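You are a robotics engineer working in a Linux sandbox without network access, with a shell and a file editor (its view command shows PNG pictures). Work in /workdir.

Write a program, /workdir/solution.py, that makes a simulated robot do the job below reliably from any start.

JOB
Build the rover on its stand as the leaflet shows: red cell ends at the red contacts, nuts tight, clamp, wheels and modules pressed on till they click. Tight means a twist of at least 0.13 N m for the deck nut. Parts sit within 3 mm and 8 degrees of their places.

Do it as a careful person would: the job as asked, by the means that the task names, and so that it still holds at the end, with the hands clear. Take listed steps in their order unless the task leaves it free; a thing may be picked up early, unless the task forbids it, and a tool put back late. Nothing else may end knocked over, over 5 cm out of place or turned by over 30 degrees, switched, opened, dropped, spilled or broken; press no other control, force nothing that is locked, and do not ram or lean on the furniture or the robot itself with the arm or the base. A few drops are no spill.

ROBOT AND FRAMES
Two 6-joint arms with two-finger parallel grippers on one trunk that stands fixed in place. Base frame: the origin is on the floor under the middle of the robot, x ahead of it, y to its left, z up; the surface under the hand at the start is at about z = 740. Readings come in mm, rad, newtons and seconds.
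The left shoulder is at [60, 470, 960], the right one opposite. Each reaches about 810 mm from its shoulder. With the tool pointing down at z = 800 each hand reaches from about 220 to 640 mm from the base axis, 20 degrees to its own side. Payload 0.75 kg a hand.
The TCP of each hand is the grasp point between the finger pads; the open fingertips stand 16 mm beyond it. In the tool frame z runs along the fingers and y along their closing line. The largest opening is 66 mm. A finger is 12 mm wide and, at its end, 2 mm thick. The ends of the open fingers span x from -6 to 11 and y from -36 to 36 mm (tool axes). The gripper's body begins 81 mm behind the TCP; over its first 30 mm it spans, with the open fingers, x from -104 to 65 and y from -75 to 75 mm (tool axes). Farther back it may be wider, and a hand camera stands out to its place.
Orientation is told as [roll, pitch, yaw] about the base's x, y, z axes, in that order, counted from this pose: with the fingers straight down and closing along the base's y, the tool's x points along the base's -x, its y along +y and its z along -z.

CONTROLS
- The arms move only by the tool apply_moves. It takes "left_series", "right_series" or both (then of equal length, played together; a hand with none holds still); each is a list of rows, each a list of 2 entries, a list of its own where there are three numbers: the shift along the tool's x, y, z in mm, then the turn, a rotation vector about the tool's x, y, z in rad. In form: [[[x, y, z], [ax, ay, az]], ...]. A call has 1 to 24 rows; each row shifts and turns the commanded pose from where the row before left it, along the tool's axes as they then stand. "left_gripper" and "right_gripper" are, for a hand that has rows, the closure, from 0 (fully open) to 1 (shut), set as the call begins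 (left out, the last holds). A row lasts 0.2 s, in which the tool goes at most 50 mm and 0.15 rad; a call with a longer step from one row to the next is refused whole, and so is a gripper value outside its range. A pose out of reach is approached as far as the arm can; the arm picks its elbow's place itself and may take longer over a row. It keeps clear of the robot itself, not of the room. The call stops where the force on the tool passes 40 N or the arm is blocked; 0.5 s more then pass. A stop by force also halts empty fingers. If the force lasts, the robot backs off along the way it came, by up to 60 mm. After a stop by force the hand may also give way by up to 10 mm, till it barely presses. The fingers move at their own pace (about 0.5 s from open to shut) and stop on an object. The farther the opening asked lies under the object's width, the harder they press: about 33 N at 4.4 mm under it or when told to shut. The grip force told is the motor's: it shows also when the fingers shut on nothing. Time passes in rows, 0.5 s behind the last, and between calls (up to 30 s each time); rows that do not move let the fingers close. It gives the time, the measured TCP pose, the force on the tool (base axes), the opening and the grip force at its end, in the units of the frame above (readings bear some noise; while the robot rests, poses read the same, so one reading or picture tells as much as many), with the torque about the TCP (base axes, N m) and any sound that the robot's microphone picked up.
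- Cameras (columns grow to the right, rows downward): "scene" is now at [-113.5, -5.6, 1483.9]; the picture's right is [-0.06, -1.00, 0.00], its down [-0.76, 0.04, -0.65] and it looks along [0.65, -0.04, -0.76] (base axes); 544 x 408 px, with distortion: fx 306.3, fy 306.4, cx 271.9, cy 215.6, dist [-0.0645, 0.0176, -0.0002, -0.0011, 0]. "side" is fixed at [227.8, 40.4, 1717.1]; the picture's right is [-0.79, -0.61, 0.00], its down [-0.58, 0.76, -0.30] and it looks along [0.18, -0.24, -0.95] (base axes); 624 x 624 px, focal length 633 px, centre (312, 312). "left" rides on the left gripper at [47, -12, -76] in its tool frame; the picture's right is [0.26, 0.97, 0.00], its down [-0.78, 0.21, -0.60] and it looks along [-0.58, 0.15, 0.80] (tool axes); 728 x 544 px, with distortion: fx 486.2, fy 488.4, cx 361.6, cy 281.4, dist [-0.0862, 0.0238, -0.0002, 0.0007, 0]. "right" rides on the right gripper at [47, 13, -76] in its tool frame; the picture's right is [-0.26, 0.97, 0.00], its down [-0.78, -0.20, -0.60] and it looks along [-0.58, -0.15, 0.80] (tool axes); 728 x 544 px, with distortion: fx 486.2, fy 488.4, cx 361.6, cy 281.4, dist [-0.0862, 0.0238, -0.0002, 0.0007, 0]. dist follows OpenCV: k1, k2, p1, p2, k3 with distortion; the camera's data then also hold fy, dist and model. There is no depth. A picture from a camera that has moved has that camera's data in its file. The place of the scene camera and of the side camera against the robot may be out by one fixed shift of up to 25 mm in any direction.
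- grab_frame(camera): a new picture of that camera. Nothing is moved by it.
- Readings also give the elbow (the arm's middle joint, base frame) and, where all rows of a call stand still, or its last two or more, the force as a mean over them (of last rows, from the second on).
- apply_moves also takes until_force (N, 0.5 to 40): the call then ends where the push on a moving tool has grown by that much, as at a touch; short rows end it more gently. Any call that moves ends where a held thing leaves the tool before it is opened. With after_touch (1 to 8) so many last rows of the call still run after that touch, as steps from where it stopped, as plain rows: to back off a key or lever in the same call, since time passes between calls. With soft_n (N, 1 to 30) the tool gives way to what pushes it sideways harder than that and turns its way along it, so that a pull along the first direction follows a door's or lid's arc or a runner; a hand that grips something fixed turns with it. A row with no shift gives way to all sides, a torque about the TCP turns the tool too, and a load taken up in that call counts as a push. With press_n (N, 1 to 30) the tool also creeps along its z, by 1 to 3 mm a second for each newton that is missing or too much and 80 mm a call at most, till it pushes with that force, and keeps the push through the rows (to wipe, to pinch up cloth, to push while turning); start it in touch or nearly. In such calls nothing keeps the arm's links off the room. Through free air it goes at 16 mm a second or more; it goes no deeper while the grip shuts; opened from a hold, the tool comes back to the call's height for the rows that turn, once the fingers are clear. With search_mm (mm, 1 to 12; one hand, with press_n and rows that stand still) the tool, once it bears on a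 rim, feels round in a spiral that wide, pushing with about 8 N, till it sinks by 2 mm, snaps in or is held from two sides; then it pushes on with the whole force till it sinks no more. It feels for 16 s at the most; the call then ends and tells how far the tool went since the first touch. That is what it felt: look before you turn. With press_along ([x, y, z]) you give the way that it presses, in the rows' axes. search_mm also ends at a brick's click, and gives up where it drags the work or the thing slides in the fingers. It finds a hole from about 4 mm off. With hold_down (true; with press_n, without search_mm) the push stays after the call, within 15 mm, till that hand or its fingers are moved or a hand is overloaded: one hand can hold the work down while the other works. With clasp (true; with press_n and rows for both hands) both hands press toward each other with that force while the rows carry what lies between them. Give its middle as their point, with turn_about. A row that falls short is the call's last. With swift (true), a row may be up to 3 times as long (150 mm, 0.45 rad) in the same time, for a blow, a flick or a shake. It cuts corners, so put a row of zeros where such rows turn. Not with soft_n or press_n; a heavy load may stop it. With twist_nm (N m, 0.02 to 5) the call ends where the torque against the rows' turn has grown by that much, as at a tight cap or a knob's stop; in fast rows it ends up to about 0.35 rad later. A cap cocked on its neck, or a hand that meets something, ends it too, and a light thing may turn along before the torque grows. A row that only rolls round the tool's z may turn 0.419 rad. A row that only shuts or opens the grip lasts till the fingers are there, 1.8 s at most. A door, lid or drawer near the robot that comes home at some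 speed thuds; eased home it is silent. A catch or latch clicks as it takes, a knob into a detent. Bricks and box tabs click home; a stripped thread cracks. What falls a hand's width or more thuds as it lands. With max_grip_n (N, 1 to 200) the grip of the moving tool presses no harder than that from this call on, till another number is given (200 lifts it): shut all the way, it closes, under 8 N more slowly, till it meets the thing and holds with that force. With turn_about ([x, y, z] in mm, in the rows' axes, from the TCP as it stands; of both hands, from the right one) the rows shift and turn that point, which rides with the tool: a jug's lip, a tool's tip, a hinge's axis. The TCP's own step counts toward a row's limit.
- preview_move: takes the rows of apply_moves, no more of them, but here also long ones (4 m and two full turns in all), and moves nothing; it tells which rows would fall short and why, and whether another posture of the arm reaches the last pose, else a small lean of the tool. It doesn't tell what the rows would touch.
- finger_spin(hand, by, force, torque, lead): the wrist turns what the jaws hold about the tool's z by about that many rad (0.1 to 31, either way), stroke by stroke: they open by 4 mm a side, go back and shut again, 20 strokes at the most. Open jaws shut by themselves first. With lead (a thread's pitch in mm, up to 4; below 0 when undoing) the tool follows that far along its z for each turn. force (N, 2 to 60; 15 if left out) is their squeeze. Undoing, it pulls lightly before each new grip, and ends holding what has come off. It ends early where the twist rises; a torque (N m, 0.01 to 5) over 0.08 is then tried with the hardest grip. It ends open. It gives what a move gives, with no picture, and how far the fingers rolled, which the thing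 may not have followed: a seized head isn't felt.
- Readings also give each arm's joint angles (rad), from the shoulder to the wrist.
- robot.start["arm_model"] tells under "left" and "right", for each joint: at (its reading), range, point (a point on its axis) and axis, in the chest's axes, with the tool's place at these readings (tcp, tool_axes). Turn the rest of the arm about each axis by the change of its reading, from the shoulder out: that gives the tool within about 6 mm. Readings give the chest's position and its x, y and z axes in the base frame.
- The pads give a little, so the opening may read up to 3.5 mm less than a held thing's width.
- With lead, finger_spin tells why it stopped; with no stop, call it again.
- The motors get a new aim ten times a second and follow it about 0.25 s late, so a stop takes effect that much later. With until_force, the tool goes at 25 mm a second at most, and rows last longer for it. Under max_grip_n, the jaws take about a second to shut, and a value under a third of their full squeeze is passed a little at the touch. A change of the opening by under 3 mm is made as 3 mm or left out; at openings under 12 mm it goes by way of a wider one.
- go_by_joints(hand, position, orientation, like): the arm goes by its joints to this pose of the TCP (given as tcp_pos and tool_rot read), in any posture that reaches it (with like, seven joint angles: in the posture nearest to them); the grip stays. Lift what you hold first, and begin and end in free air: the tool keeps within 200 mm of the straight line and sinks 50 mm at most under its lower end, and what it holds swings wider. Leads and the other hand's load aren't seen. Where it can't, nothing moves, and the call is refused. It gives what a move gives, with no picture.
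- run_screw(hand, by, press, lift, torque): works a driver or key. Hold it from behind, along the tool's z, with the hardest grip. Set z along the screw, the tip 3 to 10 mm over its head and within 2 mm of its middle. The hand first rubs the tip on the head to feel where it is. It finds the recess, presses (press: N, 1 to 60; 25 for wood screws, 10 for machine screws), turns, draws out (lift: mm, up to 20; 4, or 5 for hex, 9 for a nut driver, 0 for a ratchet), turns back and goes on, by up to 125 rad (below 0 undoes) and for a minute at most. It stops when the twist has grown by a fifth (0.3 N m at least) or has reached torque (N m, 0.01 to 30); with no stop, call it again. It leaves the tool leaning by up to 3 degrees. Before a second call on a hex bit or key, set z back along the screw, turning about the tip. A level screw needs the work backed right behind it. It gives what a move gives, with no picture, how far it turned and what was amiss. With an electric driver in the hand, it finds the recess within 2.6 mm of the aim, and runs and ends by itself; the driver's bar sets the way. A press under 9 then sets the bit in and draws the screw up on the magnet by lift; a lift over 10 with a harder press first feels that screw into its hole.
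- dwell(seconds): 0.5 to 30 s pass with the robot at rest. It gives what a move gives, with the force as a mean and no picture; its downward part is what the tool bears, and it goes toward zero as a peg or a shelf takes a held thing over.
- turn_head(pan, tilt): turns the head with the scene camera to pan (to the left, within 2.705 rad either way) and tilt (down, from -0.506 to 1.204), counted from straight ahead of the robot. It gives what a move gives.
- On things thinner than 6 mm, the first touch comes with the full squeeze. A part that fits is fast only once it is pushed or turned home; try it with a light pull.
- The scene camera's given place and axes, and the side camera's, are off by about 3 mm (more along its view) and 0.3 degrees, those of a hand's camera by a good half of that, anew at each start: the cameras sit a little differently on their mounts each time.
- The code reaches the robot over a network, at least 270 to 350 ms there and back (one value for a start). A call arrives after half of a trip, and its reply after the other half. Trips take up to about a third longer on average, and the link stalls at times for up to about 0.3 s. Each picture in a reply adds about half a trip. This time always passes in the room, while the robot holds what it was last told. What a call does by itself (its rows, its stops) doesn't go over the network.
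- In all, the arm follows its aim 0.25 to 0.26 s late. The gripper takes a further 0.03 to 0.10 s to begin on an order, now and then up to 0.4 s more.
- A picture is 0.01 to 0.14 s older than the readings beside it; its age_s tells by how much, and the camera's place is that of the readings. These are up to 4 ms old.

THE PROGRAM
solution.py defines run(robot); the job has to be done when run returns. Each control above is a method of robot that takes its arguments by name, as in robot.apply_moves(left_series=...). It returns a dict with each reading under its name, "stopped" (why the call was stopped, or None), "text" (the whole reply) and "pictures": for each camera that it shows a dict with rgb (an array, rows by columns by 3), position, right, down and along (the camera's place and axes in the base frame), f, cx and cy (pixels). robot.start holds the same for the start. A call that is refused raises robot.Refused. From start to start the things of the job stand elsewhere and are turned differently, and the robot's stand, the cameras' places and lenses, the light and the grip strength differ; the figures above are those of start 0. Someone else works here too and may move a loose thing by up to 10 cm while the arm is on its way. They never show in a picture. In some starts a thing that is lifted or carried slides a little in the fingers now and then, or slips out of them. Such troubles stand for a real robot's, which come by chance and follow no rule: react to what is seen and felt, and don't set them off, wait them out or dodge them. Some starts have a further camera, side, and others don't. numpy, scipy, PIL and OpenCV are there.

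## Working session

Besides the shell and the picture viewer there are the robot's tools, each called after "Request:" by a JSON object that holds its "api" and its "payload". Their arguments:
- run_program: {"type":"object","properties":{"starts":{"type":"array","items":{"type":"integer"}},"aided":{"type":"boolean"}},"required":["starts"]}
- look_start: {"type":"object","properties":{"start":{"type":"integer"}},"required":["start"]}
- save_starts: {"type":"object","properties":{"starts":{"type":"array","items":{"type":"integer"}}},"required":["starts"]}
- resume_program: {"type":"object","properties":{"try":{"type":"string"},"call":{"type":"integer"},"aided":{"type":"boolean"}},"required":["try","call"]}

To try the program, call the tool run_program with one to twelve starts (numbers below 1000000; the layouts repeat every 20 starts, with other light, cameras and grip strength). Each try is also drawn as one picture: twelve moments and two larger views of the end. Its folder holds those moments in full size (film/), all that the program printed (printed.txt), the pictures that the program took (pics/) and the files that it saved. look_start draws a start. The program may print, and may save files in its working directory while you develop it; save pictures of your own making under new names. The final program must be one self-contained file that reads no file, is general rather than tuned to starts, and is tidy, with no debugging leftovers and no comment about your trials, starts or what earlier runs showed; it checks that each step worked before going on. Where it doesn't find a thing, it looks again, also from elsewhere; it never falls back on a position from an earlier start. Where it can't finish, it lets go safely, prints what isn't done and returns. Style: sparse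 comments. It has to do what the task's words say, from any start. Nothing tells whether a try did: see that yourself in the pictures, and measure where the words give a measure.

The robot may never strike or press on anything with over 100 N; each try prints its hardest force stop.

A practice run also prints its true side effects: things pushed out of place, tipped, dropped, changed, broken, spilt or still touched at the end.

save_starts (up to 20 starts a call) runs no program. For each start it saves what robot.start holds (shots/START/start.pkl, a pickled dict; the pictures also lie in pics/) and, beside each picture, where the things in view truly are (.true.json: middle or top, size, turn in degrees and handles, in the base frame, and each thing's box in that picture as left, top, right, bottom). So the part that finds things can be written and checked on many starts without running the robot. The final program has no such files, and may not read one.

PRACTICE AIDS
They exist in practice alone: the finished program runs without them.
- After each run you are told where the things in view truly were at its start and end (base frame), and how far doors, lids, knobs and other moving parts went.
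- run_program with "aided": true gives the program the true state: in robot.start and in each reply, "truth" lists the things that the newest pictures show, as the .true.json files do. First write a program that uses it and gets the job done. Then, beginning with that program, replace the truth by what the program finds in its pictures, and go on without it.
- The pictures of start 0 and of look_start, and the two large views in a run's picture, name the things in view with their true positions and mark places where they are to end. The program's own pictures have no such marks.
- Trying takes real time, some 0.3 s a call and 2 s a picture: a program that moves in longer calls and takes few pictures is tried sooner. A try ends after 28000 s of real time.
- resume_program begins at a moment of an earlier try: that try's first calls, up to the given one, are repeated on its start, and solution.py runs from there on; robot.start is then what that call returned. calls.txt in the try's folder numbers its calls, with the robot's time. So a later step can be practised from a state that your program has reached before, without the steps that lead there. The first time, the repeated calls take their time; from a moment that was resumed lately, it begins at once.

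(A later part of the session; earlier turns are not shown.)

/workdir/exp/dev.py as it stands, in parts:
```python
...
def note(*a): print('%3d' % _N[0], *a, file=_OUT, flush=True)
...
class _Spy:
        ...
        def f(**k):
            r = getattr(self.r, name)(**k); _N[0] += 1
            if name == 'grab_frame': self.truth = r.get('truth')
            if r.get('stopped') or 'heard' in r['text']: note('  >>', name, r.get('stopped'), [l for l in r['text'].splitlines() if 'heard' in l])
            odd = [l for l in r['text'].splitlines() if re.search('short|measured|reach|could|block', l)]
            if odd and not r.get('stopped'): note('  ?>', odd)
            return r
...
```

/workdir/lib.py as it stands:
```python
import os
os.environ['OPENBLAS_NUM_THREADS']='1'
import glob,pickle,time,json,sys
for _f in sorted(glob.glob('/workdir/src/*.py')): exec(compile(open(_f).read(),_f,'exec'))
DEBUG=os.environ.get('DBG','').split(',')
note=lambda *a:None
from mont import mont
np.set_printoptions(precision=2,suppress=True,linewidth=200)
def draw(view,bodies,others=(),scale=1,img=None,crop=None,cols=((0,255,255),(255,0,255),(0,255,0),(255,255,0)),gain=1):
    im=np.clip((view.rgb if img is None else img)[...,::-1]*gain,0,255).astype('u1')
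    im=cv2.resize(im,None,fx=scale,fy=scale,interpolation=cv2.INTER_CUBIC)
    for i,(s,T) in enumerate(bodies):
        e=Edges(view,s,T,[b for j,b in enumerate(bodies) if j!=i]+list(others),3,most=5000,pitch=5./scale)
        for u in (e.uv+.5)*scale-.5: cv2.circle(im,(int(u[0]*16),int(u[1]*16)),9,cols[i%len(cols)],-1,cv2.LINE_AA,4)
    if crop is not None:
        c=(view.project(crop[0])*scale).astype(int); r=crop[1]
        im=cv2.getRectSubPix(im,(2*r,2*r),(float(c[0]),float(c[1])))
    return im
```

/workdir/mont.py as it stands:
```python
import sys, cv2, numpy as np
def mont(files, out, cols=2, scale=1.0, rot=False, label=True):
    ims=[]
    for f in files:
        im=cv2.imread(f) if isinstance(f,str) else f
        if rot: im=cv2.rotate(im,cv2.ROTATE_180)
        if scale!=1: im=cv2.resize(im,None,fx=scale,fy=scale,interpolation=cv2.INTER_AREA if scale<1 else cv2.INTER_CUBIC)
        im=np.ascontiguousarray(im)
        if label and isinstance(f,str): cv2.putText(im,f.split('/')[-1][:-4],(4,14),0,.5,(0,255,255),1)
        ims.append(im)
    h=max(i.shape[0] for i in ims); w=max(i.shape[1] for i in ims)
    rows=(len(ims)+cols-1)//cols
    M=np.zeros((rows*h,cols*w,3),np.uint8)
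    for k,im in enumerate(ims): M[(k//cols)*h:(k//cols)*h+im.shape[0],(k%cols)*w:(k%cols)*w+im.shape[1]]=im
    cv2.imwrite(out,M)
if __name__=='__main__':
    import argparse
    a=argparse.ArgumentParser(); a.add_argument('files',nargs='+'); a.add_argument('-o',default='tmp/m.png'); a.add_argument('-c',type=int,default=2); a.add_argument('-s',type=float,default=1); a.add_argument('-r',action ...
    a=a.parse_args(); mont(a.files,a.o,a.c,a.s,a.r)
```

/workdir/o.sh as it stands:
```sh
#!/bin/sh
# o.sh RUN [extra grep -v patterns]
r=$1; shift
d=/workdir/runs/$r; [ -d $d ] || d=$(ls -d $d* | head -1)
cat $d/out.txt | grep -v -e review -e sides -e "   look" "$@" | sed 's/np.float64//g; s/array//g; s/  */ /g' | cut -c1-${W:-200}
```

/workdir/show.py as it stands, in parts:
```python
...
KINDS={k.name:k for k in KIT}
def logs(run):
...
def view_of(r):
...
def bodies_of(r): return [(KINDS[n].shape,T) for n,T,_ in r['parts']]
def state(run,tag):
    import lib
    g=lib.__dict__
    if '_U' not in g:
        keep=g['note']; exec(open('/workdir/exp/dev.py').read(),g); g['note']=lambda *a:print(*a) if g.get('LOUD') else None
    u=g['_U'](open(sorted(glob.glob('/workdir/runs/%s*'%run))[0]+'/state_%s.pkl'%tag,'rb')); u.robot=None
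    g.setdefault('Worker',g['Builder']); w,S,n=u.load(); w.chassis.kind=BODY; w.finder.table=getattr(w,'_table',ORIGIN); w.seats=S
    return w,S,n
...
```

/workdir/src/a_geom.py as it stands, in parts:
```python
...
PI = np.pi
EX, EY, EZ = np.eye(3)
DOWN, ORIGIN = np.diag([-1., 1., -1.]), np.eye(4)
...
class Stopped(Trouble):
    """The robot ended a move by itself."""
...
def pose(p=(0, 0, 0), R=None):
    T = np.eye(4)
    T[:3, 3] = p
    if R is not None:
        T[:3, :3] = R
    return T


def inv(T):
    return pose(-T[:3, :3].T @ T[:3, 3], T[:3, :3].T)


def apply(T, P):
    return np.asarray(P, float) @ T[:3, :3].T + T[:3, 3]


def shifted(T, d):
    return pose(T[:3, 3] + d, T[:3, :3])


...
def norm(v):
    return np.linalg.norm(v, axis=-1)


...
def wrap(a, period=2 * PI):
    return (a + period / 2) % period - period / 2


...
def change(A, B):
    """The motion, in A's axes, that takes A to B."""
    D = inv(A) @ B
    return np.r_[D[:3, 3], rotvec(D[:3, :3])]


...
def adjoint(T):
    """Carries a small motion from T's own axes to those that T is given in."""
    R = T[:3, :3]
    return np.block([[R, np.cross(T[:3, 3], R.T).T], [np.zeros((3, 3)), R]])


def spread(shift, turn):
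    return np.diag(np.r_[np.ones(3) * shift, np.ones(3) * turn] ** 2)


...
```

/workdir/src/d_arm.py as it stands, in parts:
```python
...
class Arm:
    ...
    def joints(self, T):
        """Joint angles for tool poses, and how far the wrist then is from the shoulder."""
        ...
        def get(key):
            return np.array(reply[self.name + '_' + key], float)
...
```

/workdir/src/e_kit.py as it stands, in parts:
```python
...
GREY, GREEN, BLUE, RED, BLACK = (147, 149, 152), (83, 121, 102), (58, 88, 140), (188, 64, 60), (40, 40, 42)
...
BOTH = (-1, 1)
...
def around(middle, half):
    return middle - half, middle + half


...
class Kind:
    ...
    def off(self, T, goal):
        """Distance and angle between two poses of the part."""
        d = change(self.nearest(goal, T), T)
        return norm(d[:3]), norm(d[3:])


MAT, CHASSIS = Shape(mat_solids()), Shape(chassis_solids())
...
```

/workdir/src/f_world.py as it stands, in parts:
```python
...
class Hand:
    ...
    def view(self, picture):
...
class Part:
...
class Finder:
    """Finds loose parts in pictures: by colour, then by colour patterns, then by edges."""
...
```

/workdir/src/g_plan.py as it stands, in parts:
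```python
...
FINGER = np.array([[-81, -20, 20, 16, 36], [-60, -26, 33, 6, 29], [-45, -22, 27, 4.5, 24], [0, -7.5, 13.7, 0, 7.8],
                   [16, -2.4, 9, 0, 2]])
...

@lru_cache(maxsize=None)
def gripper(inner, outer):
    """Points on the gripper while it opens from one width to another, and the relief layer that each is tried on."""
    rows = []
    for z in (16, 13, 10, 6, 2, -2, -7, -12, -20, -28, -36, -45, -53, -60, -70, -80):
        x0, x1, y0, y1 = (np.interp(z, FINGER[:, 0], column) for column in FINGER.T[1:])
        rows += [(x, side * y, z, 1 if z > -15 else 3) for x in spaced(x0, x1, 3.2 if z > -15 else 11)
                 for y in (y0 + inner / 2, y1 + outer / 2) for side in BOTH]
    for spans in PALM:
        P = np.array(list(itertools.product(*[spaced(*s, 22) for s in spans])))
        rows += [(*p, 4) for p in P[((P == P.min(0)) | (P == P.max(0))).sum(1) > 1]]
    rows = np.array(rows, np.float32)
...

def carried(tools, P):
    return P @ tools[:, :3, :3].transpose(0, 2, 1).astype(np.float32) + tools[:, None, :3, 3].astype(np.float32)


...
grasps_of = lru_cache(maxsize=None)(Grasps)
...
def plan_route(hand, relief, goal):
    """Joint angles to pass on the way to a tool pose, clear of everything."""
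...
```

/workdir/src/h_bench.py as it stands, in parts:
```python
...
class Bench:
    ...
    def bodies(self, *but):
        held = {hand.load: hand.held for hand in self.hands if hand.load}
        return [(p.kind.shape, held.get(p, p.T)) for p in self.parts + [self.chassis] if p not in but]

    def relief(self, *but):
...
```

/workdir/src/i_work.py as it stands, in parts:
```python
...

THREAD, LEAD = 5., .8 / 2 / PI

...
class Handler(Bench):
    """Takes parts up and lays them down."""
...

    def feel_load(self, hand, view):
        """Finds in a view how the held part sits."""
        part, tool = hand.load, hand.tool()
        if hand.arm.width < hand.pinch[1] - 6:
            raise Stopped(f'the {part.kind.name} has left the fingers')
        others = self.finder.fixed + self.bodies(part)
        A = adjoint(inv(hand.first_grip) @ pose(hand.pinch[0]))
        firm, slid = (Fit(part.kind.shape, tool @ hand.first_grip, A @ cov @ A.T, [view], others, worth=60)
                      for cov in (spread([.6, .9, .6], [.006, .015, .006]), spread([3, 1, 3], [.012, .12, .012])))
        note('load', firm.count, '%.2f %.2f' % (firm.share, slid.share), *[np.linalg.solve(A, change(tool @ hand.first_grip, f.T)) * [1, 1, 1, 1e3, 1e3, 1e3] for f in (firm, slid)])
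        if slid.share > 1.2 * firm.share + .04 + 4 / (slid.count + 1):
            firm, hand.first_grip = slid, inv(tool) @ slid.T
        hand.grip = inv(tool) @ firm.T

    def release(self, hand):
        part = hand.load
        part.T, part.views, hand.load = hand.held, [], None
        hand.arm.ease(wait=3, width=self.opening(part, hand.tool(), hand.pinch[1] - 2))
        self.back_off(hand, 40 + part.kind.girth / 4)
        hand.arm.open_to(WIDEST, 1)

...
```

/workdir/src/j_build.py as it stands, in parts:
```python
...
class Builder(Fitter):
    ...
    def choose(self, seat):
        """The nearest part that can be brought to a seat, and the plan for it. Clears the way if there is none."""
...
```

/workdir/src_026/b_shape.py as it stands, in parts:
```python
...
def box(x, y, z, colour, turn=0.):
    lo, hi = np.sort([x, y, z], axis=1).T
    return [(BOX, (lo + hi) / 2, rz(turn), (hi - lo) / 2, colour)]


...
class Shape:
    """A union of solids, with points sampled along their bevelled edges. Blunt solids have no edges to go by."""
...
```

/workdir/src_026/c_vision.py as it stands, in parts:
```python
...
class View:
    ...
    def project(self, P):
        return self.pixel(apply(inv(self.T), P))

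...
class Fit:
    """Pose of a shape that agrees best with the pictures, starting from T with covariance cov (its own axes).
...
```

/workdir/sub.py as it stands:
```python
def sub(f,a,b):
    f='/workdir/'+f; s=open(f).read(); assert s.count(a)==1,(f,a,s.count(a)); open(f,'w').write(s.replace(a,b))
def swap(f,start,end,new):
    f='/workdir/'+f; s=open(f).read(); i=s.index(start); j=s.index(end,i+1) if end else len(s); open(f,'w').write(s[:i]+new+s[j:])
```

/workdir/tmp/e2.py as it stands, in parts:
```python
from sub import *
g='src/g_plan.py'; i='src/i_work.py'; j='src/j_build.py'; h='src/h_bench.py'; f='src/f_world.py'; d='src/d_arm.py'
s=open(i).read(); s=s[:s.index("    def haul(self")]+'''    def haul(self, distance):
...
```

```bash
cd /workdir; cat > tmp/t2.py <<'EOF'
from show import *
import sys
NAME={'spacer':'spacer','nut':'nut','cell':'cell','wheel':'wheel','motor':'motor','clamp':'clamp','deck':'deck'}
first=True
for d in sorted(glob.glob('/workdir/runs/%s*'%sys.argv[1])):
    run=d.split('/')[-1]; L=logs(run); prev=None; out=[]; n=0
    # M origin in base frame from early truth
    for c,r in L.items():
        if first and r['truth']: print(sorted({t['name'] for t in r['truth']})); first=False
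        ld=r['load']
        if ld and r['truth'] and ld[0] in NAME:
            tr=[t for t in r['truth'] if NAME[ld[0]] in t['name'] and not (ld[0]=='deck' and ('spacer' in t['name'] or 'nut' in t['name'])) and not (ld[0]=='motor' and 'clamp' in t['name'])]
            if not tr: continue
            p=apply(inv(r['base']),ld[1][:3,3]); t=min(tr,key=lambda t:norm(np.array(t['centre'])-p))
            dz=t['centre'][2]-748-ld[1][2,3]
            if prev!=ld[0]: n+=1; base={'nut':-2,'deck':10}.get(ld[0],0)
            if abs(dz-base)>2.5 and (prev!=ld[0] or abs(dz-last)>1.5): out.append('%d:%s%s %.1f t%s'%(c,'' if prev!=ld[0] else '+',ld[0],dz-base,t.get('tilt')))
            last=dz
        prev=ld and ld[0]
    print(run,n,' | '.join(out)[:420])
EOF
./py tmp/t2.py 030
```

```text
['deck nut', 'deck spacer', 'gear motor', 'motor clamp', 'rover cell', 'rover deck', 'rover wheel']
030_start100 19 706:+nut 4.1 t2
030_start102 20 487:spacer -12.6 t1 | 498:+spacer -10.7 t2 | 565:spacer -15.4 t2
030_start103 17 951:nut -6.0 t8 | 1052:+nut 11.3 t22
030_start104 17 
030_start106 18 
030_start107 16 
030_start108 17 
030_start110 22 862:spacer -2.9 t0 | 914:spacer -5.6 t0 | 940:spacer -5.9 t0 | 965:spacer -4.5 t0 | 991:spacer -12.3 t2 | 1076:spacer -3.7 t0
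030_start113 17 
030_start114 19 238:clamp 3.0 t2 | 746:nut -5.5 t2
030_start115 16 
030_start118 20 
```

```bash
cd /workdir; cat > tmp/t3.py <<'EOF'
from show import *
import sys,re
for d in sorted(glob.glob('/workdir/runs/%s*'%sys.argv[1])):
    run=d.split('/')[-1]; L=logs(run); G=[];plan=None
    for l in open(d+'/out.txt'):
        w=l.split()
        if len(w)>2 and w[1]=='stroke' and w[2]=='plan': plan=(w[3][0],np.arccos(min(1,-float(re.findall(r'-?\d+\.\d*',l)[-1]))))
        if len(w)>2 and w[1]=='gauge': G.append((int(w[0]),plan))
    S={}
    for c,plan in G:
        r=L[c]; p=apply(inv(r['base']),r['tool'][:3,3]); tr=[t for t in r['truth'] if 'nut' in t['name']]
        if not tr: continue
        t=min(tr,key=lambda t:norm((np.array(t['centre'])-p)[:2])); k=(r['tool'][0,3]>0,r['tool'][1,3]>0)
        S.setdefault(k,[]).append((plan,t['yaw'],t['centre'][2]))
    out=[]
    for k,v in S.items():
        out.append('%s%.1f z%d>%s: '%(*v[0][0],v[0][2],v[-1][2])+','.join('%.2f'%(.46*wrap(np.radians(v[0][1]-y)-38.2,PI)) for _,y,_ in v[1:5]))
    if out: print(run[4:],' | '.join(out))
EOF
./py tmp/t3.py 030
```

```text
start100 r0.0 z820>815.0: 0.04 | r0.3 z820>815.0: 0.45,0.07 | r0.0 z820>815.0: 0.03 | r0.0 z820>815.0: 0.36
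start103 l0.4 z820>815.0: 0.11 | l0.0 z820>815.0: -0.01 | l0.0 z820>815.0: 0.61
start104 r0.0 z820>815.0: 0.02,0.02,0.02,0.02 | r0.2 z820>815.0: 0.06 | r0.0 z820>815.0: 0.04 | r0.0 z820>815.0: 0.03
start106 r0.5 z820>815.0: 0.10,0.10,0.12 | r0.7 z820>815.0: 0.11,0.11,0.15 | r0.0 z820>820.0: -0.23,-0.23,-0.23,-0.23
start107 r0.0 z820>815.0: 0.05,0.05,0.07 | l0.5 z820>815.0: 0.32,0.32,0.34 | r0.0 z820>815.0: 0.03 | l0.0 z820>815.0: 0.03
start108 r0.0 z820>815.0: 0.05 | r0.3 z820>815.0: 0.04 | r0.0 z820>815.0: 0.02 | r0.0 z820>815.0: 0.03,0.03,0.05
start113 r0.5 z820>815.0: 0.40 | r0.8 z820>815.0: 0.29 | r0.0 z820>815.0: 0.06 | l0.0 z820>815.0: 0.07
start114 l0.6 z820>815.0: 0.08 | l0.3 z820>815.0: 0.04 | l0.0 z820>815.0: 0.04,0.04,0.04,0.07
start115 r0.0 z820>815.0: 0.10 | r0.4 z820>815.0: 0.35 | r0.0 z820>815.0: 0.56 | l0.0 z820>815.0: 0.07,0.07,0.07,0.48
```

```bash
cd /workdir; for d in runs/030_*; do echo "== $d: $(grep -c . $d/calls.txt) calls"; grep -e TROUBLE -e awkward $d/out.txt | grep -v -e nut -e 'limit at 4' | cut -c1-75 | awk '{k=$0; sub(/^ *[0-9]+ /,"",k); if (k!=p) print; p=k}' | head -7; done; for r in 100 108 113; do W=150 ./o.sh 030_start$r | grep -B3 -A1 'has not got' | head -6; done
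```

```text
== runs/030_start100: 1332 calls
951 TROUBLE the right arm has not got where it was sent
== runs/030_start102: 798 calls
641 TROUBLE stopped in row 6 (right hand): the held thing left the tool; th
647 TROUBLE the spacer was not where it should be
659 TROUBLE stopped in row 1 (right hand): the held thing left the tool; th
665 TROUBLE the spacer was not where it should be
678 TROUBLE the rover is not seen on its stand
796 TROUBLE the spacer was not where it should be
== runs/030_start103: 1086 calls
135 TROUBLE the clamp was not where it should be
261 TROUBLE stopped in row 6 (left hand): the held thing left the tool; the
267 TROUBLE the cell was not where it should be
== runs/030_start104: 1383 calls
485 TROUBLE stopped in row 6 (left hand): the held thing left the tool; the
503 TROUBLE the deck was not where it should be
736 TROUBLE stopped in row 22 (right hand): the held thing left the tool; t
1325 TROUBLE the range sensor was not where it should be
== runs/030_start106: 1180 calls
389 TROUBLE the spacer was not where it should be
== runs/030_start107: 1326 calls
1215 awkward [0.] [3.99]
== runs/030_start108: 1181 calls
1081 TROUBLE the right arm has not got where it was sent
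1121 TROUBLE the range sensor lay otherwise
== runs/030_start110: 1133 calls
634 TROUBLE the right arm has not got where it was sent
674 TROUBLE the chassis was not caught
833 TROUBLE the rover is not seen on its stand
== runs/030_start113: 1443 calls
1228 TROUBLE the controller lay otherwise
1335 TROUBLE the right arm has not got where it was sent
1343 TROUBLE the sounder was not where it should be
== runs/030_start114: 1323 calls
== runs/030_start115: 1242 calls
 96 TROUBLE the motor was not where it should be
1095 TROUBLE stopped in row 8 (left hand): the held thing left the tool; th
== runs/030_start118: 1363 calls
1006 TROUBLE no spacer is to be seen
1101 TROUBLE the rover is not seen on its stand
1361 TROUBLE the spacer was not where it should be
936 plan nut right True ((0.31045348175833903), 0) 0.0 [-0.04 0.25 -0.97] [ 0.17 -0.3 -0.94] [-73.9 44.53 73.11] [ 6.52 0. 10.27]
947 at grasp [ 0.3 -0.07 0.16 0.01 0. -0. ] [-0.1 -0.5 1. ]
948 width 20.4 21.8
951 TROUBLE the right arm has not got where it was sent
956 load 61 0.57 0.63 [ 0.56 -1.34 0.09 -0.42 5.2 -0.15] [ 0.62 -1.35 -0.15 0. 45.3 -0.01]
--
1080 DONE driver
1080 == saved 17 call 1080 real 1553 cpu 100
1080 plan sounder right True ((0.9413252772297922), 0) 0.0 [ 0.15 -0.09 -0.98] [-0.04 0.17 -0.99] [ -9.5 -33.65 72.15] [ 5.51 0. 12.23]
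1081 TROUBLE the right arm has not got where it was sent
1083 plan sounder right True ((0.941325277229628), 0) 0.0 [ 0.15 -0.09 -0.98] [-0.04 0.17 -0.99] [ -9.5 -33.65 72.15] [ 5.51 0. 12.23]
1333 DONE driver
1333 == saved 17 call 1333 real 1894 cpu 134
1333 plan sounder right True ((3.511402805603987), 0) 0.0 [ 0.02 0.5 -0.87] [ 0.84 0.22 -0.5 ] [-10.34 -33.95 72.13] [-12.91 0. 3.64]
1335 TROUBLE the right arm has not got where it was sent
1337 plan sounder right True ((3.5109526520028687), 0) 0.0 [ 0.02 0.5 -0.87] [ 0.84 0.22 -0.5 ] [-10.34 -33.95 72.13] [12.91 0. 3.64]
```

```bash
cd /workdir; cat > tmp/t4.py <<'EOF'
from show import *
import lib
for run,tag in (('030_start108',17),('030_start113',17),('030_start100',14)):
    w,S,n=state(run,tag)
    seat=[s for s in S if not s.done][0]
    part,move=w.choose(seat); hand=move.hand; G=grasps_of(part.kind).poses[move.grasp]
    tool=move.start@G@pose([0,0,-70])
    path=plan_route(hand,w.relief(),tool)
    print(run,hand.arm.name,w.active.arm.name,'q',hand.arm.q); [print('   ',p) for p in path]
    L=logs(run); c=[c for c in L if c>n][0]; print(c, hand.joints(L[c]['tool']))
EOF
./py tmp/t4.py; sed -n 1080,1084p runs/030_start108/calls.txt; sed -n 949,953p runs/030_start100/calls.txt; sed -n 1333,1338p runs/030_start113/calls.txt
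```

```text
030_start108 right right q [ 0.91  0.54  1.46 -0.43  0.96 -2.06]
    [ 0.11  0.57  1.5  -0.21  0.94 -2.45]
1086 [ 0.1   0.58  1.48 -0.22  0.98 -2.43]
030_start113 right left q [ 0.15 -0.52  2.16  0.    1.5   0.15]
    [-0.16  0.89  1.04  0.59  1.34 -1.86]
1340 [-0.16  0.89  1.04  0.59  1.34 -1.88]
030_start100 right right q [ 0.74  0.41  1.69 -0.06  1.05 -2.91]
    [-0.22  0.12  2.29  0.26  0.86  0.83]
939 [-0.21  0.13  2.26  0.23  0.88  0.87]
1080 2321.3 s grab_frame
1081 2324.7 s apply_moves
1082 2326.1 s apply_moves
1083 2328.0 s apply_moves
1084 2329.2 s go_by_joints
949 1902.3 s apply_moves
950 1908.0 s apply_moves
951 1909.8 s apply_moves
952 1911.7 s apply_moves
953 1912.8 s go_by_joints
1333 2884.0 s grab_frame
1334 2890.2 s apply_moves
1335 2893.6 s apply_moves
1336 2895.1 s apply_moves
1337 2896.7 s apply_moves
1338 2897.8 s go_by_joints
```

```bash
cd /workdir; cat > tmp/ins.py <<'EOF'
import re,glob,sys,collections
tot=collections.defaultdict(list)
for d in sorted(glob.glob('/workdir/runs/%s*'%sys.argv[1])):
    kind=None; ev=[]; start=None
    def flush():
        if kind and ev:
            tot[kind].append(ev.count('t'))
            s=''.join(ev); s=re.sub('t+',lambda m:'t%d'%len(m.group()),s)
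            if ev.count('t')>16 or s.count('[')>1 or (s.count('[')==0) or (kind in('clamp','wheel','controller','driver','sounder','range') and '[T' not in s): print(d[-3:],start,kind,s[:150])
    for l in open(d+'/out.txt'):
        w=l.split()
        if len(w)<3: continue
        if w[1]=='plan' and ('True' in l or 'False' in l): flush(); kind=w[2]; ev=[]; start=w[0]
        elif w[1]=='to': ev.append('t')
        elif w[1]=='seated': ev.append('[%s%.1f]'%(w[2][0],float(re.findall(r'-?\d+\.\d*',l.replace('float64',''))[0])))
        elif w[1]=='TROUBLE' and ev: ev.append('!')
    flush()
for k,v in tot.items(): print(k,len(v),'steps med %d max %d'%(sorted(v)[len(v)//2],max(v)))
EOF
python3 tmp/ins.py 030
```

```text
100 133 clamp t23[T1.4]
100 182 wheel t18[T-2.8]
100 1167 driver t35[T-0.3]
102 171 wheel t18[T-1.1]
102 214 wheel t21[T-1.2]
102 472 spacer t6[F9.6]t1[F9.7]t8[F4.0]t2[F3.1]t7[F5.2]t2[F5.0]
102 551 spacer t6[F10.5]t2[F10.5]t6[F10.9]t2[F10.9]t7[F11.4]t2[F11.1]
103 173 wheel t18[T-3.0]
103 936 nut t21[F1.9]t2[F3.2]t46!!!!!!!!!!!!
104 162 wheel t17[T-1.5]
104 204 wheel t17[T-1.5]
106 35 motor t19[F0.2]
106 133 clamp t25[T-0.0]
106 186 wheel t19[T-1.6]
106 229 wheel t17[T-3.0]
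106 389 spacer t7[F2.2]t2[F1.3]
107 254 cell t14[F1.9]t2[F1.1]
107 296 spacer t9[F1.8]t1[F0.2]
107 431 deck t7[F2.1]t2[F0.4]
108 102 clamp t20[T0.1]
108 189 wheel t21[T-2.7]
108 230 cell t12[F2.0]t1[F0.2]
108 1039 driver t17[T-0.4]
110 211 motor t20[F0.7]
110 325 wheel t18[T-0.4]
113 220 motor t18[F1.1]
113 302 wheel t17[T-0.6]
113 342 wheel t20[T-0.8]
113 415 cell t18[F1.0]
113 769 nut t6[F2.0]t2[F1.4]
113 1250 controller t18[T-0.4]
113 1292 driver t20[T-0.2]
113 1400 range t18[T0.1]
114 39 motor t14[F2.0]t2[F2.2]t17[F2.0]t6[F1.8]t26
114 286 wheel t21[T-0.8]
114 330 wheel t17[T-1.7]
115 39 motor t28[F-0.1]!
115 96 motor t37[F0.7]
115 203 wheel t17[T-1.3]
115 243 wheel t17[T-1.4]
115 654 nut t5[F2.0]t2[F2.5]t5[F0.4]
118 236 motor t15[F2.4]t9[F1.5]
118 287 clamp t25[T0.3]
118 336 wheel t18[T-1.1]
motor 25 steps med 13 max 65
clamp 12 steps med 15 max 25
wheel 24 steps med 17 max 21
cell 24 steps med 11 max 18
spacer 45 steps med 9 max 26
deck 9 steps med 9 max 16
nut 35 steps med 6 max 69
controller 5 steps med 15 max 18
driver 5 steps med 17 max 35
sounder 5 steps med 12 max 16
range 5 steps med 13 max 18
```

```bash
cd /workdir; cat > tmp/t1.py <<'EOF'
from show import *
import sys
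run,name,a,b=sys.argv[1],sys.argv[2],int(sys.argv[3]),int(sys.argv[4])
L=logs(run); org=np.array([float(x) for x in sys.argv[5:7]]+[748])
for c,r in L.items():
    if not a<=c<=b: continue
    p=r['load'][1][:3,3] if r['load'] else r['tool'][:3,3]
    tr=[t for t in r['truth'] if name in t['name'] and not (name=='motor' and 'clamp' in t['name'])]
    if not tr: continue
    t=min(tr,key=lambda t:norm(np.array(t['centre'])-org-p))
    print(c,'held' if r['load'] else 'tool',p,'true',np.array(t['centre'])-org,t['yaw'],t['tilt'])
EOF
./py tmp/t1.py 030_start114 motor 45 190 460 60; ./py tmp/t1.py 030_start115 motor 45 190 410 -40;  W=130 ./o.sh 030_start115 | awk '$1>=50 && $1<=96' | awk 'NR%2==1 || $2!="to"'
```

```text
53 held [ 43.23 -40.54  70.49] true [ 29. -49.  71.] 60.0 90
56 held [ 44.59 -40.11  53.7 ] true [ 30. -49.  54.] 93.0 90
71 held [ 44.94 -39.13  37.47] true [ 30. -48.  35.] -89.0 89
75 held [ 44.27 -39.21  37.39] true [ 30. -48.  35.] -88.0 89
77 held [ 44.33 -40.71  63.45] true [ 30. -50.  62.] -84.0 89
80 held [ 44.83 -39.29  56.01] true [ 31. -48.  54.] 91.0 91
98 held [ 44.26 -39.52  37.09] true [ 30. -49.  35.] 107.0 90
106 held [ 44.46 -39.63  36.95] true [ 30. -49.  35.] 39.0 90
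108 held [ 43.32 -41.01  61.78] true [ 29. -50.  60.] -142.0 90
111 held [ 45.02 -41.33  57.17] true [ 31. -51.  55.] 163.0 90
125 held [ 45.52 -39.25  41.31] true [ 33. -49.  39.] 1.0 90
132 held [ 45.81 -39.74  41.84] true [ 32. -49.  39.] -2.0 90
139 held [ 44.   -40.39  41.5 ] true [ 30. -50.  39.] -1.0 90
142 held [  -1.7  -139.66   40.29] true [ -15. -149.   38.] 2.0 90
151 tool [ -36.93 -139.31   79.61] true [ -14. -149.   11.] 12.0 90
153 tool [ -60.18 -138.6    92.39] true [ -14. -149.   11.] 12.0 90
155 tool [ -38.09 -141.05   57.8 ] true [ -14. -149.   11.] 12.0 90
164 held [ 43.28 -40.7   72.49] true [ 29. -50.  72.] -60.0 90
167 held [ 45.05 -40.78  53.93] true [ 30. -50.  54.] -59.0 90
181 held [ 44.98 -39.79  36.69] true [ 30. -49.  37.] -64.0 90
185 tool [ -3.2  -39.97  93.75] true [ 30. -49.  35.] 22.0 90
188 tool [-30.29 140.54 102.88] true [-14. 149.  11.] 167.0 90
190 tool [-24.48 141.64  59.92] true [-14. 149.  11.] 167.0 90
53 held [ 41.23 -37.2   72.26] true [ 26. -47.  72.] 110.0 90
56 held [ 43.68 -40.71  54.55] true [ 29. -50.  55.] 36.0 90
68 held [ 46.27 -38.88  46.03] true [ 31. -48.  47.] -87.0 90
77 held [ 47.11 -39.14  43.55] true [ 32. -48.  44.] 95.0 90
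87 held [ 43.89 -40.47  34.95] true [ 29. -50.  36.] -144.0 89
91 tool [ 21.22 -38.48 106.88] true [ 29. -49.  35.] 37.0 90
94 tool [-90.58  34.04 124.44] true [ 29. -49.  35.] 37.0 90
96 tool [ 40.44 111.55 134.29] true [-14. 149.  11.] 167.0 90
99 tool [-45.34 138.25 101.1 ] true [-14. 149.  11.] 167.0 90
101 tool [-31.89 139.04  61.04] true [-14. 149.  11.] 167.0 90
112 held [44.99 39.04 71.24] true [31. 49. 71.] -72.0 90
115 held [45.43 40.12 53.22] true [30. 49. 54.] -68.0 90
126 held [44.94 37.1  47.72] true [30. 47. 48.] -108.0 90
133 held [40.35 35.68 49.13] true [25. 45. 50.] -73.0 89
143 held [44.89 38.59 39.39] true [30. 48. 40.] -56.0 89
145 held [45.6  37.7  66.03] true [30. 47. 66.] -61.0 89
148 held [44.51 37.41 56.41] true [29. 47. 57.] 52.0 90
160 held [44.43 38.8  35.83] true [29. 48. 36.] -65.0 90
164 tool [  5.68  38.14 102.97] true [29. 48. 35.] 168.0 90
167 tool [ 104.55 -136.51   84.7 ] true [ 29. -49.  35.] 12.0 90
169 tool [ 108.89 -149.96   49.55] true [ 29. -49.  35.] 12.0 90
180 held [44.76 -0.97 81.28] true [ 29. -49.  35.] 12.0 90
183 held [42.67 -1.76 62.65] true [ 29. -49.  35.] 12.0 90
 50 width 19.0 20
 53 load 111 0.47 0.52 [ -0.19 0.25 0.13 -1.19 -10.48 -0.45] [ -0. 0.22 0.02 -3.79 -28.48 -0.55]
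 55 to 19.5 0.0 19.22 [-1.01 -1.25 0. ] [-3.8 -4. 1.1]
 56 load 111 0.42 0.44 [ -0.24 0.22 0.15 -0.95 -10.73 -0.74] [ 0.18 0.2 -0.17 -4.74 -42.44 -1.49]
 57 to 17.0 0.0 17.72 [ 0.17 -0.35 0. ] [-3.3 -4.6 0.6]
 59 to 12.5 0.0 13.29 [0.94 0.48 0. ] [1.5 2. 1.3]
 61 to 9.4 0.0 11.17 [0.76 0.2 0. ] [0.3 0.5 1.7]
 63 to 9.5 1.4 8.22 [1.05 0.14 0. ] [-1.5 -3.5 0.2]
 65 to 6.3 2.1 7.78 [-2.06 0.2 0. ] [-1.3 -3.4 -0.5]
 67 to 8.5 2.1 10.91 [1.79 0.3 0. ] [-2.9 -4.2 0.2]
 68 load 110 0.40 0.59 [ -0.3 0.23 0.19 -0.79 -12.68 -1.02] [-0.05 0.21 0. -3.97 5.9 2.72]
 69 to 9.8 2.1 7.78 [-1.45 -2.15 0. ] [ 3.8 5. -0.7]
 71 to 8.2 2.1 8.37 [ 1.62 -2.2 0. ] [-1.5 -0.4 2.2]
 73 to 6.8 2.1 8.17 [ 3.32 -0.2 0. ] [2.9 2.4 5.9]
 75 to 6.7 2.1 8.31 [ 2.7 -0.48 0. ] [-3.2 -4.2 4.3]
 77 load 111 0.41 0.47 [-0.11 -0.04 0.09 -0.43 -4.61 -0.03] [ 0.38 -0.07 -0.3 -2.29 -65.14 -3.71]
 79 to 3.2 2.1 4.25 [ 0.01 -2.13 0. ] [-4.6 -3. 10.6]
 81 to -0.3 0.0 0.88 [ 0.38 -0.35 0. ] [-2.2 -2. -0.2]
 83 to -0.3 3.0 1.03 [ 0.46 -0.28 0. ] [-2.1 -0.9 0.6]
 85 to -0.3 6.0 -0.69 [-0.63 -1.28 0. ] [1.4 1.1 2. ]
 87 load 101 0.40 0.46 [-0.11 -0.03 0.01 -0.42 -3.76 0.1 ] [ 0.9 -0.06 -1.04 -2.78 -73.83 1.95]
 87 seated False ((-0.05180039847637019), ([-0.52, -0.38, 0. ])) [-2.1 -0.2 -1.3]
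 91 inspect (117, (0.6), ([-0.19, 0.26, 0.04, 0.38, 1.19, -4.82])) (117, (0.66), ([-0.29, 0.45, 0.19, 25.65, 13.62, -3.44]))
 91 DONE motor
 91 == saved 0 call 91 real 218 cpu 35
 91 plan motor
 91 plan motor
 91 plan motor
 91 plan motor
 91 plan motor
 96 TROUBLE the motor was not where it should be
 96 plan motor left True ((2.0251890823480396), 0) 0.0 [ 0.34 -0. -0.94] [ 0.34 -0. -0.94] [44.58 39.81 35.1 ] [-20.23 0. -20.47]
```

```bash
cd /workdir; cp -r src src_030; cat > tmp/e40.py <<'EOF'
from sub import *
sub('src/g_plan.py','''def carried(tools, P):''','''@lru_cache(maxsize=None)
def jaws(width):
    """The ends of the two fingers, as stacks of boxes."""
    solids = []
    for z, side in itertools.product(range(-42, 16, 4), BOTH):
        x0, x1, y0, y1 = (np.interp(z, FINGER[:, 0], column) for column in FINGER.T[1:])
        solids += box((x0, x1), (side * (y0 + width / 2), side * (y1 + width / 2)), around(z, 2), BLACK)
    return Shape(solids)


def carried(tools, P):''')
swap('src/i_work.py','    def feel_load(','    def release(','''    def feel_load(self, hand, view):
        """Finds in a view how the held part sits; it may have slid down between the fingers."""
        part, tool, width = hand.load, hand.tool(), hand.arm.width
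        if width < hand.pinch[1] - 6:
            raise Stopped(f'the {part.kind.name} has left the fingers')
        gap = view.project(apply(tool, list(itertools.product((-6, 14), around(0, width / 2), (-6, 20)))))
        cv2.fillConvexPoly(view.free, cv2.convexHull(gap.astype(np.int32)), 1)
        others = self.finder.fixed + self.bodies(part) + [(jaws(round(width)), tool)]
        A = adjoint(inv(hand.first_grip) @ pose(hand.pinch[0]))
        tight, loose = spread([.6, .9, .6], [.006, .015, .006]), spread([3, 1, 3], [.012, .12, .012])
        firm, *slid = (Fit(part.kind.shape, shifted(tool @ hand.first_grip, -drop * EZ), A @ cov @ A.T, [view], others, worth=60)
                       for drop, cov in ((0, tight), (0, loose), (5, loose), (10, loose), (15, loose)))
        feel_load_fits[:] = [firm, *slid]
        slid = max(slid, key=lambda fit: fit.share - 4 / (fit.count + 1))
        note('load', firm.count, '%.2f %.2f' % (firm.share, slid.share), *[np.linalg.solve(A, change(tool @ hand.first_grip, f.T)) * [1, 1, 1, 1e3, 1e3, 1e3] for f in (firm, slid)])
        if slid.share - 4 / (slid.count + 1) > max(1.2 * firm.share + .04, .2):
            firm, hand.first_grip = slid, inv(tool) @ slid.T
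        hand.grip = inv(tool) @ firm.T

''')
sub('src/i_work.py','THREAD, LEAD =','feel_load_fits = []\nTHREAD, LEAD =')
EOF
cat sub.py; PYTHONPATH=. python3 tmp/e40.py
cat > tmp/ld.py <<'EOF'
from show import *
import sys,types,lib
want=sys.argv[2:] 
class H: pass
for d in sorted(glob.glob('/workdir/runs/%s*'%sys.argv[1])):
    run=d.split('/')[-1]; L=logs(run); prev=None
    for c,r in L.items():
        ld=r['load']; first=ld and prev!=ld[0]; prev=ld and ld[0]
        if not first or (want and ld[0] not in want): continue
        k=KINDS[ld[0]]; v=view_of(r); h=H(); h.load=Part(k,ld[1]); h.tool=lambda r=r:r['tool']; h.arm=H(); h.arm.width=r['width']
        h.first_grip=h.grip=inv(r['tool'])@ld[1]; h.pinch=(np.array([3.3,0,10]),r['width']+1)
        w=H(); w.finder=Finder.__new__(Finder); w.finder.table=ORIGIN; w.bodies=lambda *a,r=r:bodies_of(r)+[(CHASSIS,r['chassis'])]
        g0=h.grip; t0=time.time(); Handler.feel_load(w,h,v); F=lib.feel_load_fits
        got=(r['tool']@h.grip)[:3,3]-ld[1][:3,3]
        tr=[t for t in r['truth'] if ld[0] in t['name'] and not (ld[0]=='deck' and t['name']!='rover deck') and not (ld[0]=='motor' and 'clamp' in t['name'])]
        dz=np.nan
        if tr:
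            p=apply(inv(r['base']),ld[1][:3,3]); t=min(tr,key=lambda t:norm(np.array(t['centre'])-p)); dz=t['centre'][2]-748-ld[1][2,3]-{'nut':-1.5,'deck':10}.get(ld[0],0)
        odd=h.first_grip is not g0 or abs(dz)>2 or F[0].share<.25
        if odd or os.environ.get('ALL'): print(run[-3:],c,ld[0],'true %.1f'%dz,'SLID' if h.first_grip is not g0 else '    ',got.round(1),'%.0f'%(1e3*k.off(r['tool']@h.grip,ld[1])[1]),' '.join('%d/%.2f/%.0f'%(f.count,f.share,f.T[2,3]-ld[1][2,3]) for f in F),'%.1fs'%(time.time()-t0))
EOF
ALL=1 ./py tmp/ld.py 030_start10 spacer
```

```text
def sub(f,a,b):
    f='/workdir/'+f; s=open(f).read(); assert s.count(a)==1,(f,a,s.count(a)); open(f,'w').write(s.replace(a,b))
def swap(f,start,end,new):
    f='/workdir/'+f; s=open(f).read(); i=s.index(start); j=s.index(end,i+1) if end else len(s); open(f,'w').write(s[:i]+new+s[j:])
100 366 spacer true -0.4      [-0.2  0.4  0.1] 1 72/0.23/0 64/0.22/1 48/0.21/-6 60/0.19/-9 52/0.16/-16 0.1s
100 399 spacer true 0.4      [ 0.3 -0.9  0.1] 2 46/0.55/0 48/0.57/0 49/0.59/-0 80/0.20/-11 94/0.16/-16 0.1s
100 422 spacer true -0.0      [1.4 1.5 0.1] 3 50/0.42/0 50/0.50/2 50/0.44/-0 50/0.37/-7 49/0.30/-12 0.1s
100 453 spacer true 0.3      [1.1 0.3 0.2] 1 50/0.52/0 50/0.57/2 51/0.49/-1 51/0.41/-6 49/0.32/-11 0.1s
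100 485 spacer true -0.1      [ 1.4 -0.5  0.1] 4 51/0.44/0 51/0.50/1 50/0.47/1 50/0.33/-7 49/0.29/-12 0.1s
102 389 spacer true 0.5      [ 0.9 -0.1  0. ] 1 43/0.42/0 45/0.46/1 41/0.37/-2 41/0.33/-8 41/0.27/-13 0.1s
102 424 spacer true 0.1      [-0.2 -0.4  0.1] 1 37/0.26/0 37/0.27/1 35/0.21/-3 32/0.19/-9 33/0.14/-15 0.1s
102 455 spacer true -0.0      [ 0.4  0.9 -0. ] 5 40/0.50/-0 42/0.54/1 36/0.46/-1 35/0.35/-5 36/0.24/-13 0.1s
102 487 spacer true -12.6 SLID [ -0.1   1.8 -11.2] 2 40/0.05/0 40/0.38/-5 38/0.43/-9 33/0.50/-11 33/0.48/-13 0.1s
102 565 spacer true -15.4 SLID [  0.3   0.1 -15. ] 13 40/0.09/-0 38/0.06/-1 36/0.33/-9 32/0.42/-12 29/0.45/-15 0.1s
102 678 spacer true 0.6      [ 0.2 -0.5  0.2] 3 79/0.53/0 80/0.53/0 79/0.50/-0 65/0.44/-4 61/0.19/-16 0.1s
102 704 spacer true -0.7      [-0.4  0.9 -0.3] 6 65/0.33/-0 53/0.44/-2 54/0.47/-4 53/0.44/-8 57/0.43/-11 0.1s
102 729 spacer true -0.2      [-0.2 -0.8 -0.1] 10 72/0.51/-0 70/0.56/-0 59/0.58/-1 60/0.54/-3 60/0.25/-16 0.1s
102 755 spacer true 0.7      [ 0.3 -0.6 -0.2] 1 70/0.56/-0 54/0.63/-1 71/0.62/-2 65/0.60/-3 65/0.35/-14 0.1s
102 779 spacer true -0.2      [ 0.3  0.8 -0.2] 3 76/0.35/-0 76/0.38/-1 73/0.38/-3 68/0.36/-8 65/0.07/-15 0.1s
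103 344 spacer true -0.7      [ 0.2 -0.4  0.1] 0 39/0.32/0 38/0.33/1 37/0.26/-2 36/0.20/-9 36/0.17/-14 0.1s
103 378 spacer true -0.6      [0.4 0.1 0.1] 2 46/0.61/0 45/0.61/1 47/0.60/-0 44/0.41/-7 44/0.36/-12 0.1s
103 404 spacer true -0.4      [-0.1  0.7  0.1] 1 69/0.34/0 69/0.34/-0 69/0.35/-5 70/0.34/-7 70/0.25/-11 0.1s
103 435 spacer true -0.5      [ 0.6 -0.2  0. ] 2 44/0.61/0 46/0.63/1 44/0.60/-0 43/0.36/-7 41/0.34/-13 0.1s
103 471 spacer true -0.8      [ 0.5 -0.1  0.1] 1 45/0.42/0 44/0.43/1 44/0.35/-1 41/0.24/-8 38/0.18/-14 0.1s
104 353 spacer true 0.2      [ 0.5  0.4 -0.2] 1 75/0.16/-0 73/0.24/-1 67/0.25/-4 47/0.21/-10 44/0.20/-13 0.1s
104 387 spacer true 0.7      [1.5 0.2 0.1] 5 40/0.32/0 42/0.48/2 39/0.41/-4 39/0.40/-7 38/0.27/-12 0.1s
104 421 spacer true 0.2      [-1.2 -0.4 -0. ] 3 49/0.44/-0 49/0.44/0 45/0.42/-4 43/0.34/-8 42/0.29/-12 0.1s
104 454 spacer true -0.5      [-0.9  0.7 -0. ] 12 42/0.60/-0 42/0.63/0 40/0.59/-0 39/0.41/-8 37/0.38/-12 0.1s
106 404 spacer true -0.8      [-0.6  0.3  0.2] 0 46/0.47/0 46/0.50/2 47/0.46/0 45/0.37/-7 45/0.30/-11 0.1s
106 440 spacer true -0.1      [0.1 0.5 0.2] 1 37/0.31/0 39/0.39/2 37/0.27/-1 36/0.22/-8 36/0.18/-13 0.1s
106 474 spacer true -0.7      [-0.4  0.3  0.2] 1 49/0.62/0 51/0.64/1 49/0.62/0 49/0.40/-6 48/0.32/-11 0.1s
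106 507 spacer true -0.0      [-0.4 -0.6  0.3] 2 45/0.60/0 45/0.62/1 43/0.58/0 44/0.34/-6 41/0.24/-12 0.1s
107 312 spacer true 0.5      [0.5 0.2 0.1] 6 44/0.36/0 46/0.42/2 45/0.38/-0 45/0.30/-7 45/0.24/-13 0.1s
107 350 spacer true 0.8      [0.4 0.6 0.1] 2 39/0.28/0 40/0.34/3 40/0.24/-3 39/0.21/-8 37/0.17/-13 0.1s
107 384 spacer true -0.4      [-1.3 -0.4  0.1] 4 50/0.55/0 50/0.59/1 49/0.57/0 48/0.32/-7 47/0.28/-12 0.1s
107 415 spacer true 0.2      [-0.7  0.5  0.1] 5 48/0.61/0 48/0.63/1 48/0.60/0 46/0.36/-7 46/0.30/-12 0.1s
108 340 spacer true -0.3      [0.2 0.3 0. ] 3 62/0.29/0 63/0.34/1 51/0.32/-3 44/0.19/-9 43/0.15/-13 0.1s
108 375 spacer true -0.1      [0.4 0.7 0.2] 1 48/0.45/0 47/0.51/2 48/0.48/1 46/0.36/-7 45/0.26/-12 0.1s
108 407 spacer true 0.8      [ 0.1 -0.7  0. ] 0 49/0.50/0 49/0.50/0 50/0.45/-2 50/0.39/-7 48/0.32/-11 0.1s
108 439 spacer true 0.1      [ 0.5 -1.1  0.4] 1 51/0.62/0 51/0.65/1 49/0.58/0 50/0.44/-6 48/0.34/-11 0.1s
```

```bash
cd /workdir; for p in 100:422 100:453 100:485 104:387 104:421 107:384 108:439 108:407; do r=${p%:*}; c=${p#*:}; echo "$p $(W=150 ./o.sh 030_start$r | awk -v c=$c '$1>=c' | grep -m1 seated | sed 's/.*(\[/[/')"; done; ./py tmp/ld.py 030 motor clamp wheel cell deck nut controller driver sounder 'range sensor'
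```

```text
100:422 [ 0.49, -0.3 , 0. ])) [-1. -1.2 -0.2]
100:453 [-0.15, -0.6 , 0. ])) [-0.5 -0.4 -0.8]
100:485 [-1.03, -0.18, 0. ])) [ 0.2 -1.6 0. ]
104:387 [-0.46, 0.22, 0. ])) [ 2.2 1.2 -0.3]
104:421 [-0.19, -0.16, 0. ])) [-1.7 -1.4 -1.4]
107:384 [ 0.44, -0.02, 0. ])) [-0.1 -0.1 -0.5]
108:439 [0.2 , 0.41, 0. ])) [-0.1 0.3 0.9]
108:407 [-0.55, -0.23, 0. ])) [4.6 4.1 2.5]
100 147 clamp true -0.2 SLID [-1.  -1.3  0.8] 15 123/0.40/0 122/0.47/2 124/0.57/1 131/0.18/-10 136/0.18/-15 0.2s
100 236 wheel true 0.4 SLID [-1.2 -2.9  0.1] 6 100/0.02/0 108/0.79/0 98/0.83/0 99/0.46/-3 99/0.37/-15 0.1s
100 272 cell true -0.0 SLID [ 1.1 -2.   0.1] 12 140/0.24/0 146/0.71/0 147/0.69/-0 149/0.69/-0 147/0.31/-13 0.1s
100 516 deck true 0.4 SLID [-0.3 -2.1  0.4] 5 875/0.42/0 881/0.56/0 881/0.56/0 881/0.20/-3 862/0.08/-16 0.4s
103 150 clamp true -0.7 SLID [ 0.7  1.8 -0.2] 66 122/0.45/-0 126/0.68/-0 108/0.64/-1 110/0.46/-4 133/0.31/-13 0.1s
103 951 nut true -6.5 SLID [ 1.5  0.8 -5.8] 45 58/0.23/-0 57/0.56/-5 56/0.61/-6 56/0.59/-6 61/0.36/-10 0.1s
104 112 motor true -1.7 SLID [ 2.   0.6 -3. ] 40 98/0.42/0 99/0.67/-3 102/0.67/-3 109/0.66/-3 111/0.59/-4 0.1s
106 538 deck true 0.0 SLID [ 0.6 -2.   0.3] 4 900/0.42/0 900/0.56/0 900/0.55/0 900/0.38/-1 824/0.08/-13 0.4s
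107 164 wheel true 0.5 SLID [-0.5  2.4  0.9] 7 242/0.19/-0 266/0.49/1 261/0.40/-2 253/0.31/-10 102/0.27/-15 0.1s
107 203 wheel true -0.5 SLID [-0.8 -1.9  0.3] 17 149/0.53/0 111/0.82/0 172/0.49/-2 204/0.41/-10 115/0.38/-15 0.1s
108 202 wheel true 0.3 SLID [-0.4 -2.1  0.1] 3 235/0.37/0 236/0.69/0 237/0.49/-3 229/0.35/-9 98/0.22/-15 0.1s
108 284 cell true -0.1 SLID [-1.7 -2.  -0. ] 15 118/0.47/0 115/0.82/-0 112/0.82/-0 113/0.81/-0 140/0.15/-13 0.1s
113 431 cell true 1.4 SLID [ 0.1 -0.7  2.7] 18 151/0.35/1 147/0.56/3 157/0.26/-5 164/0.23/-10 194/0.18/-15 0.1s
114 238 clamp true 3.0      [-0.1 -0.1  0.4] 4 90/0.67/0 89/0.83/1 90/0.80/1 88/0.65/2 114/0.43/-15 0.1s
114 343 wheel true 0.1 SLID [-0.2 -1.8 -0.1] 44 248/0.28/-0 267/0.56/-0 275/0.56/-0 275/0.36/-9 265/0.30/-14 0.1s
114 746 nut true -6.0 SLID [ 2.4 -1.  -5.7] 10 71/0.28/-0 70/0.64/-5 72/0.65/-6 71/0.63/-6 71/0.63/-7 0.1s
118 252 motor true 0.3 SLID [ 3.5 -0.2  0.3] 3 101/0.23/0 125/0.54/0 113/0.52/-0 113/0.50/-0 109/0.19/-15 0.1s
118 301 clamp true 1.5 SLID [-0.4  2.4  1.8] 14 115/0.42/0 112/0.71/2 112/0.71/1 116/0.28/-3 144/0.15/-15 0.1s
118 392 wheel true -0.1 SLID [-0.2 -2.5  0.3] 4 255/0.09/0 258/0.50/0 260/0.39/-2 271/0.29/-9 253/0.27/-14 0.1s
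```

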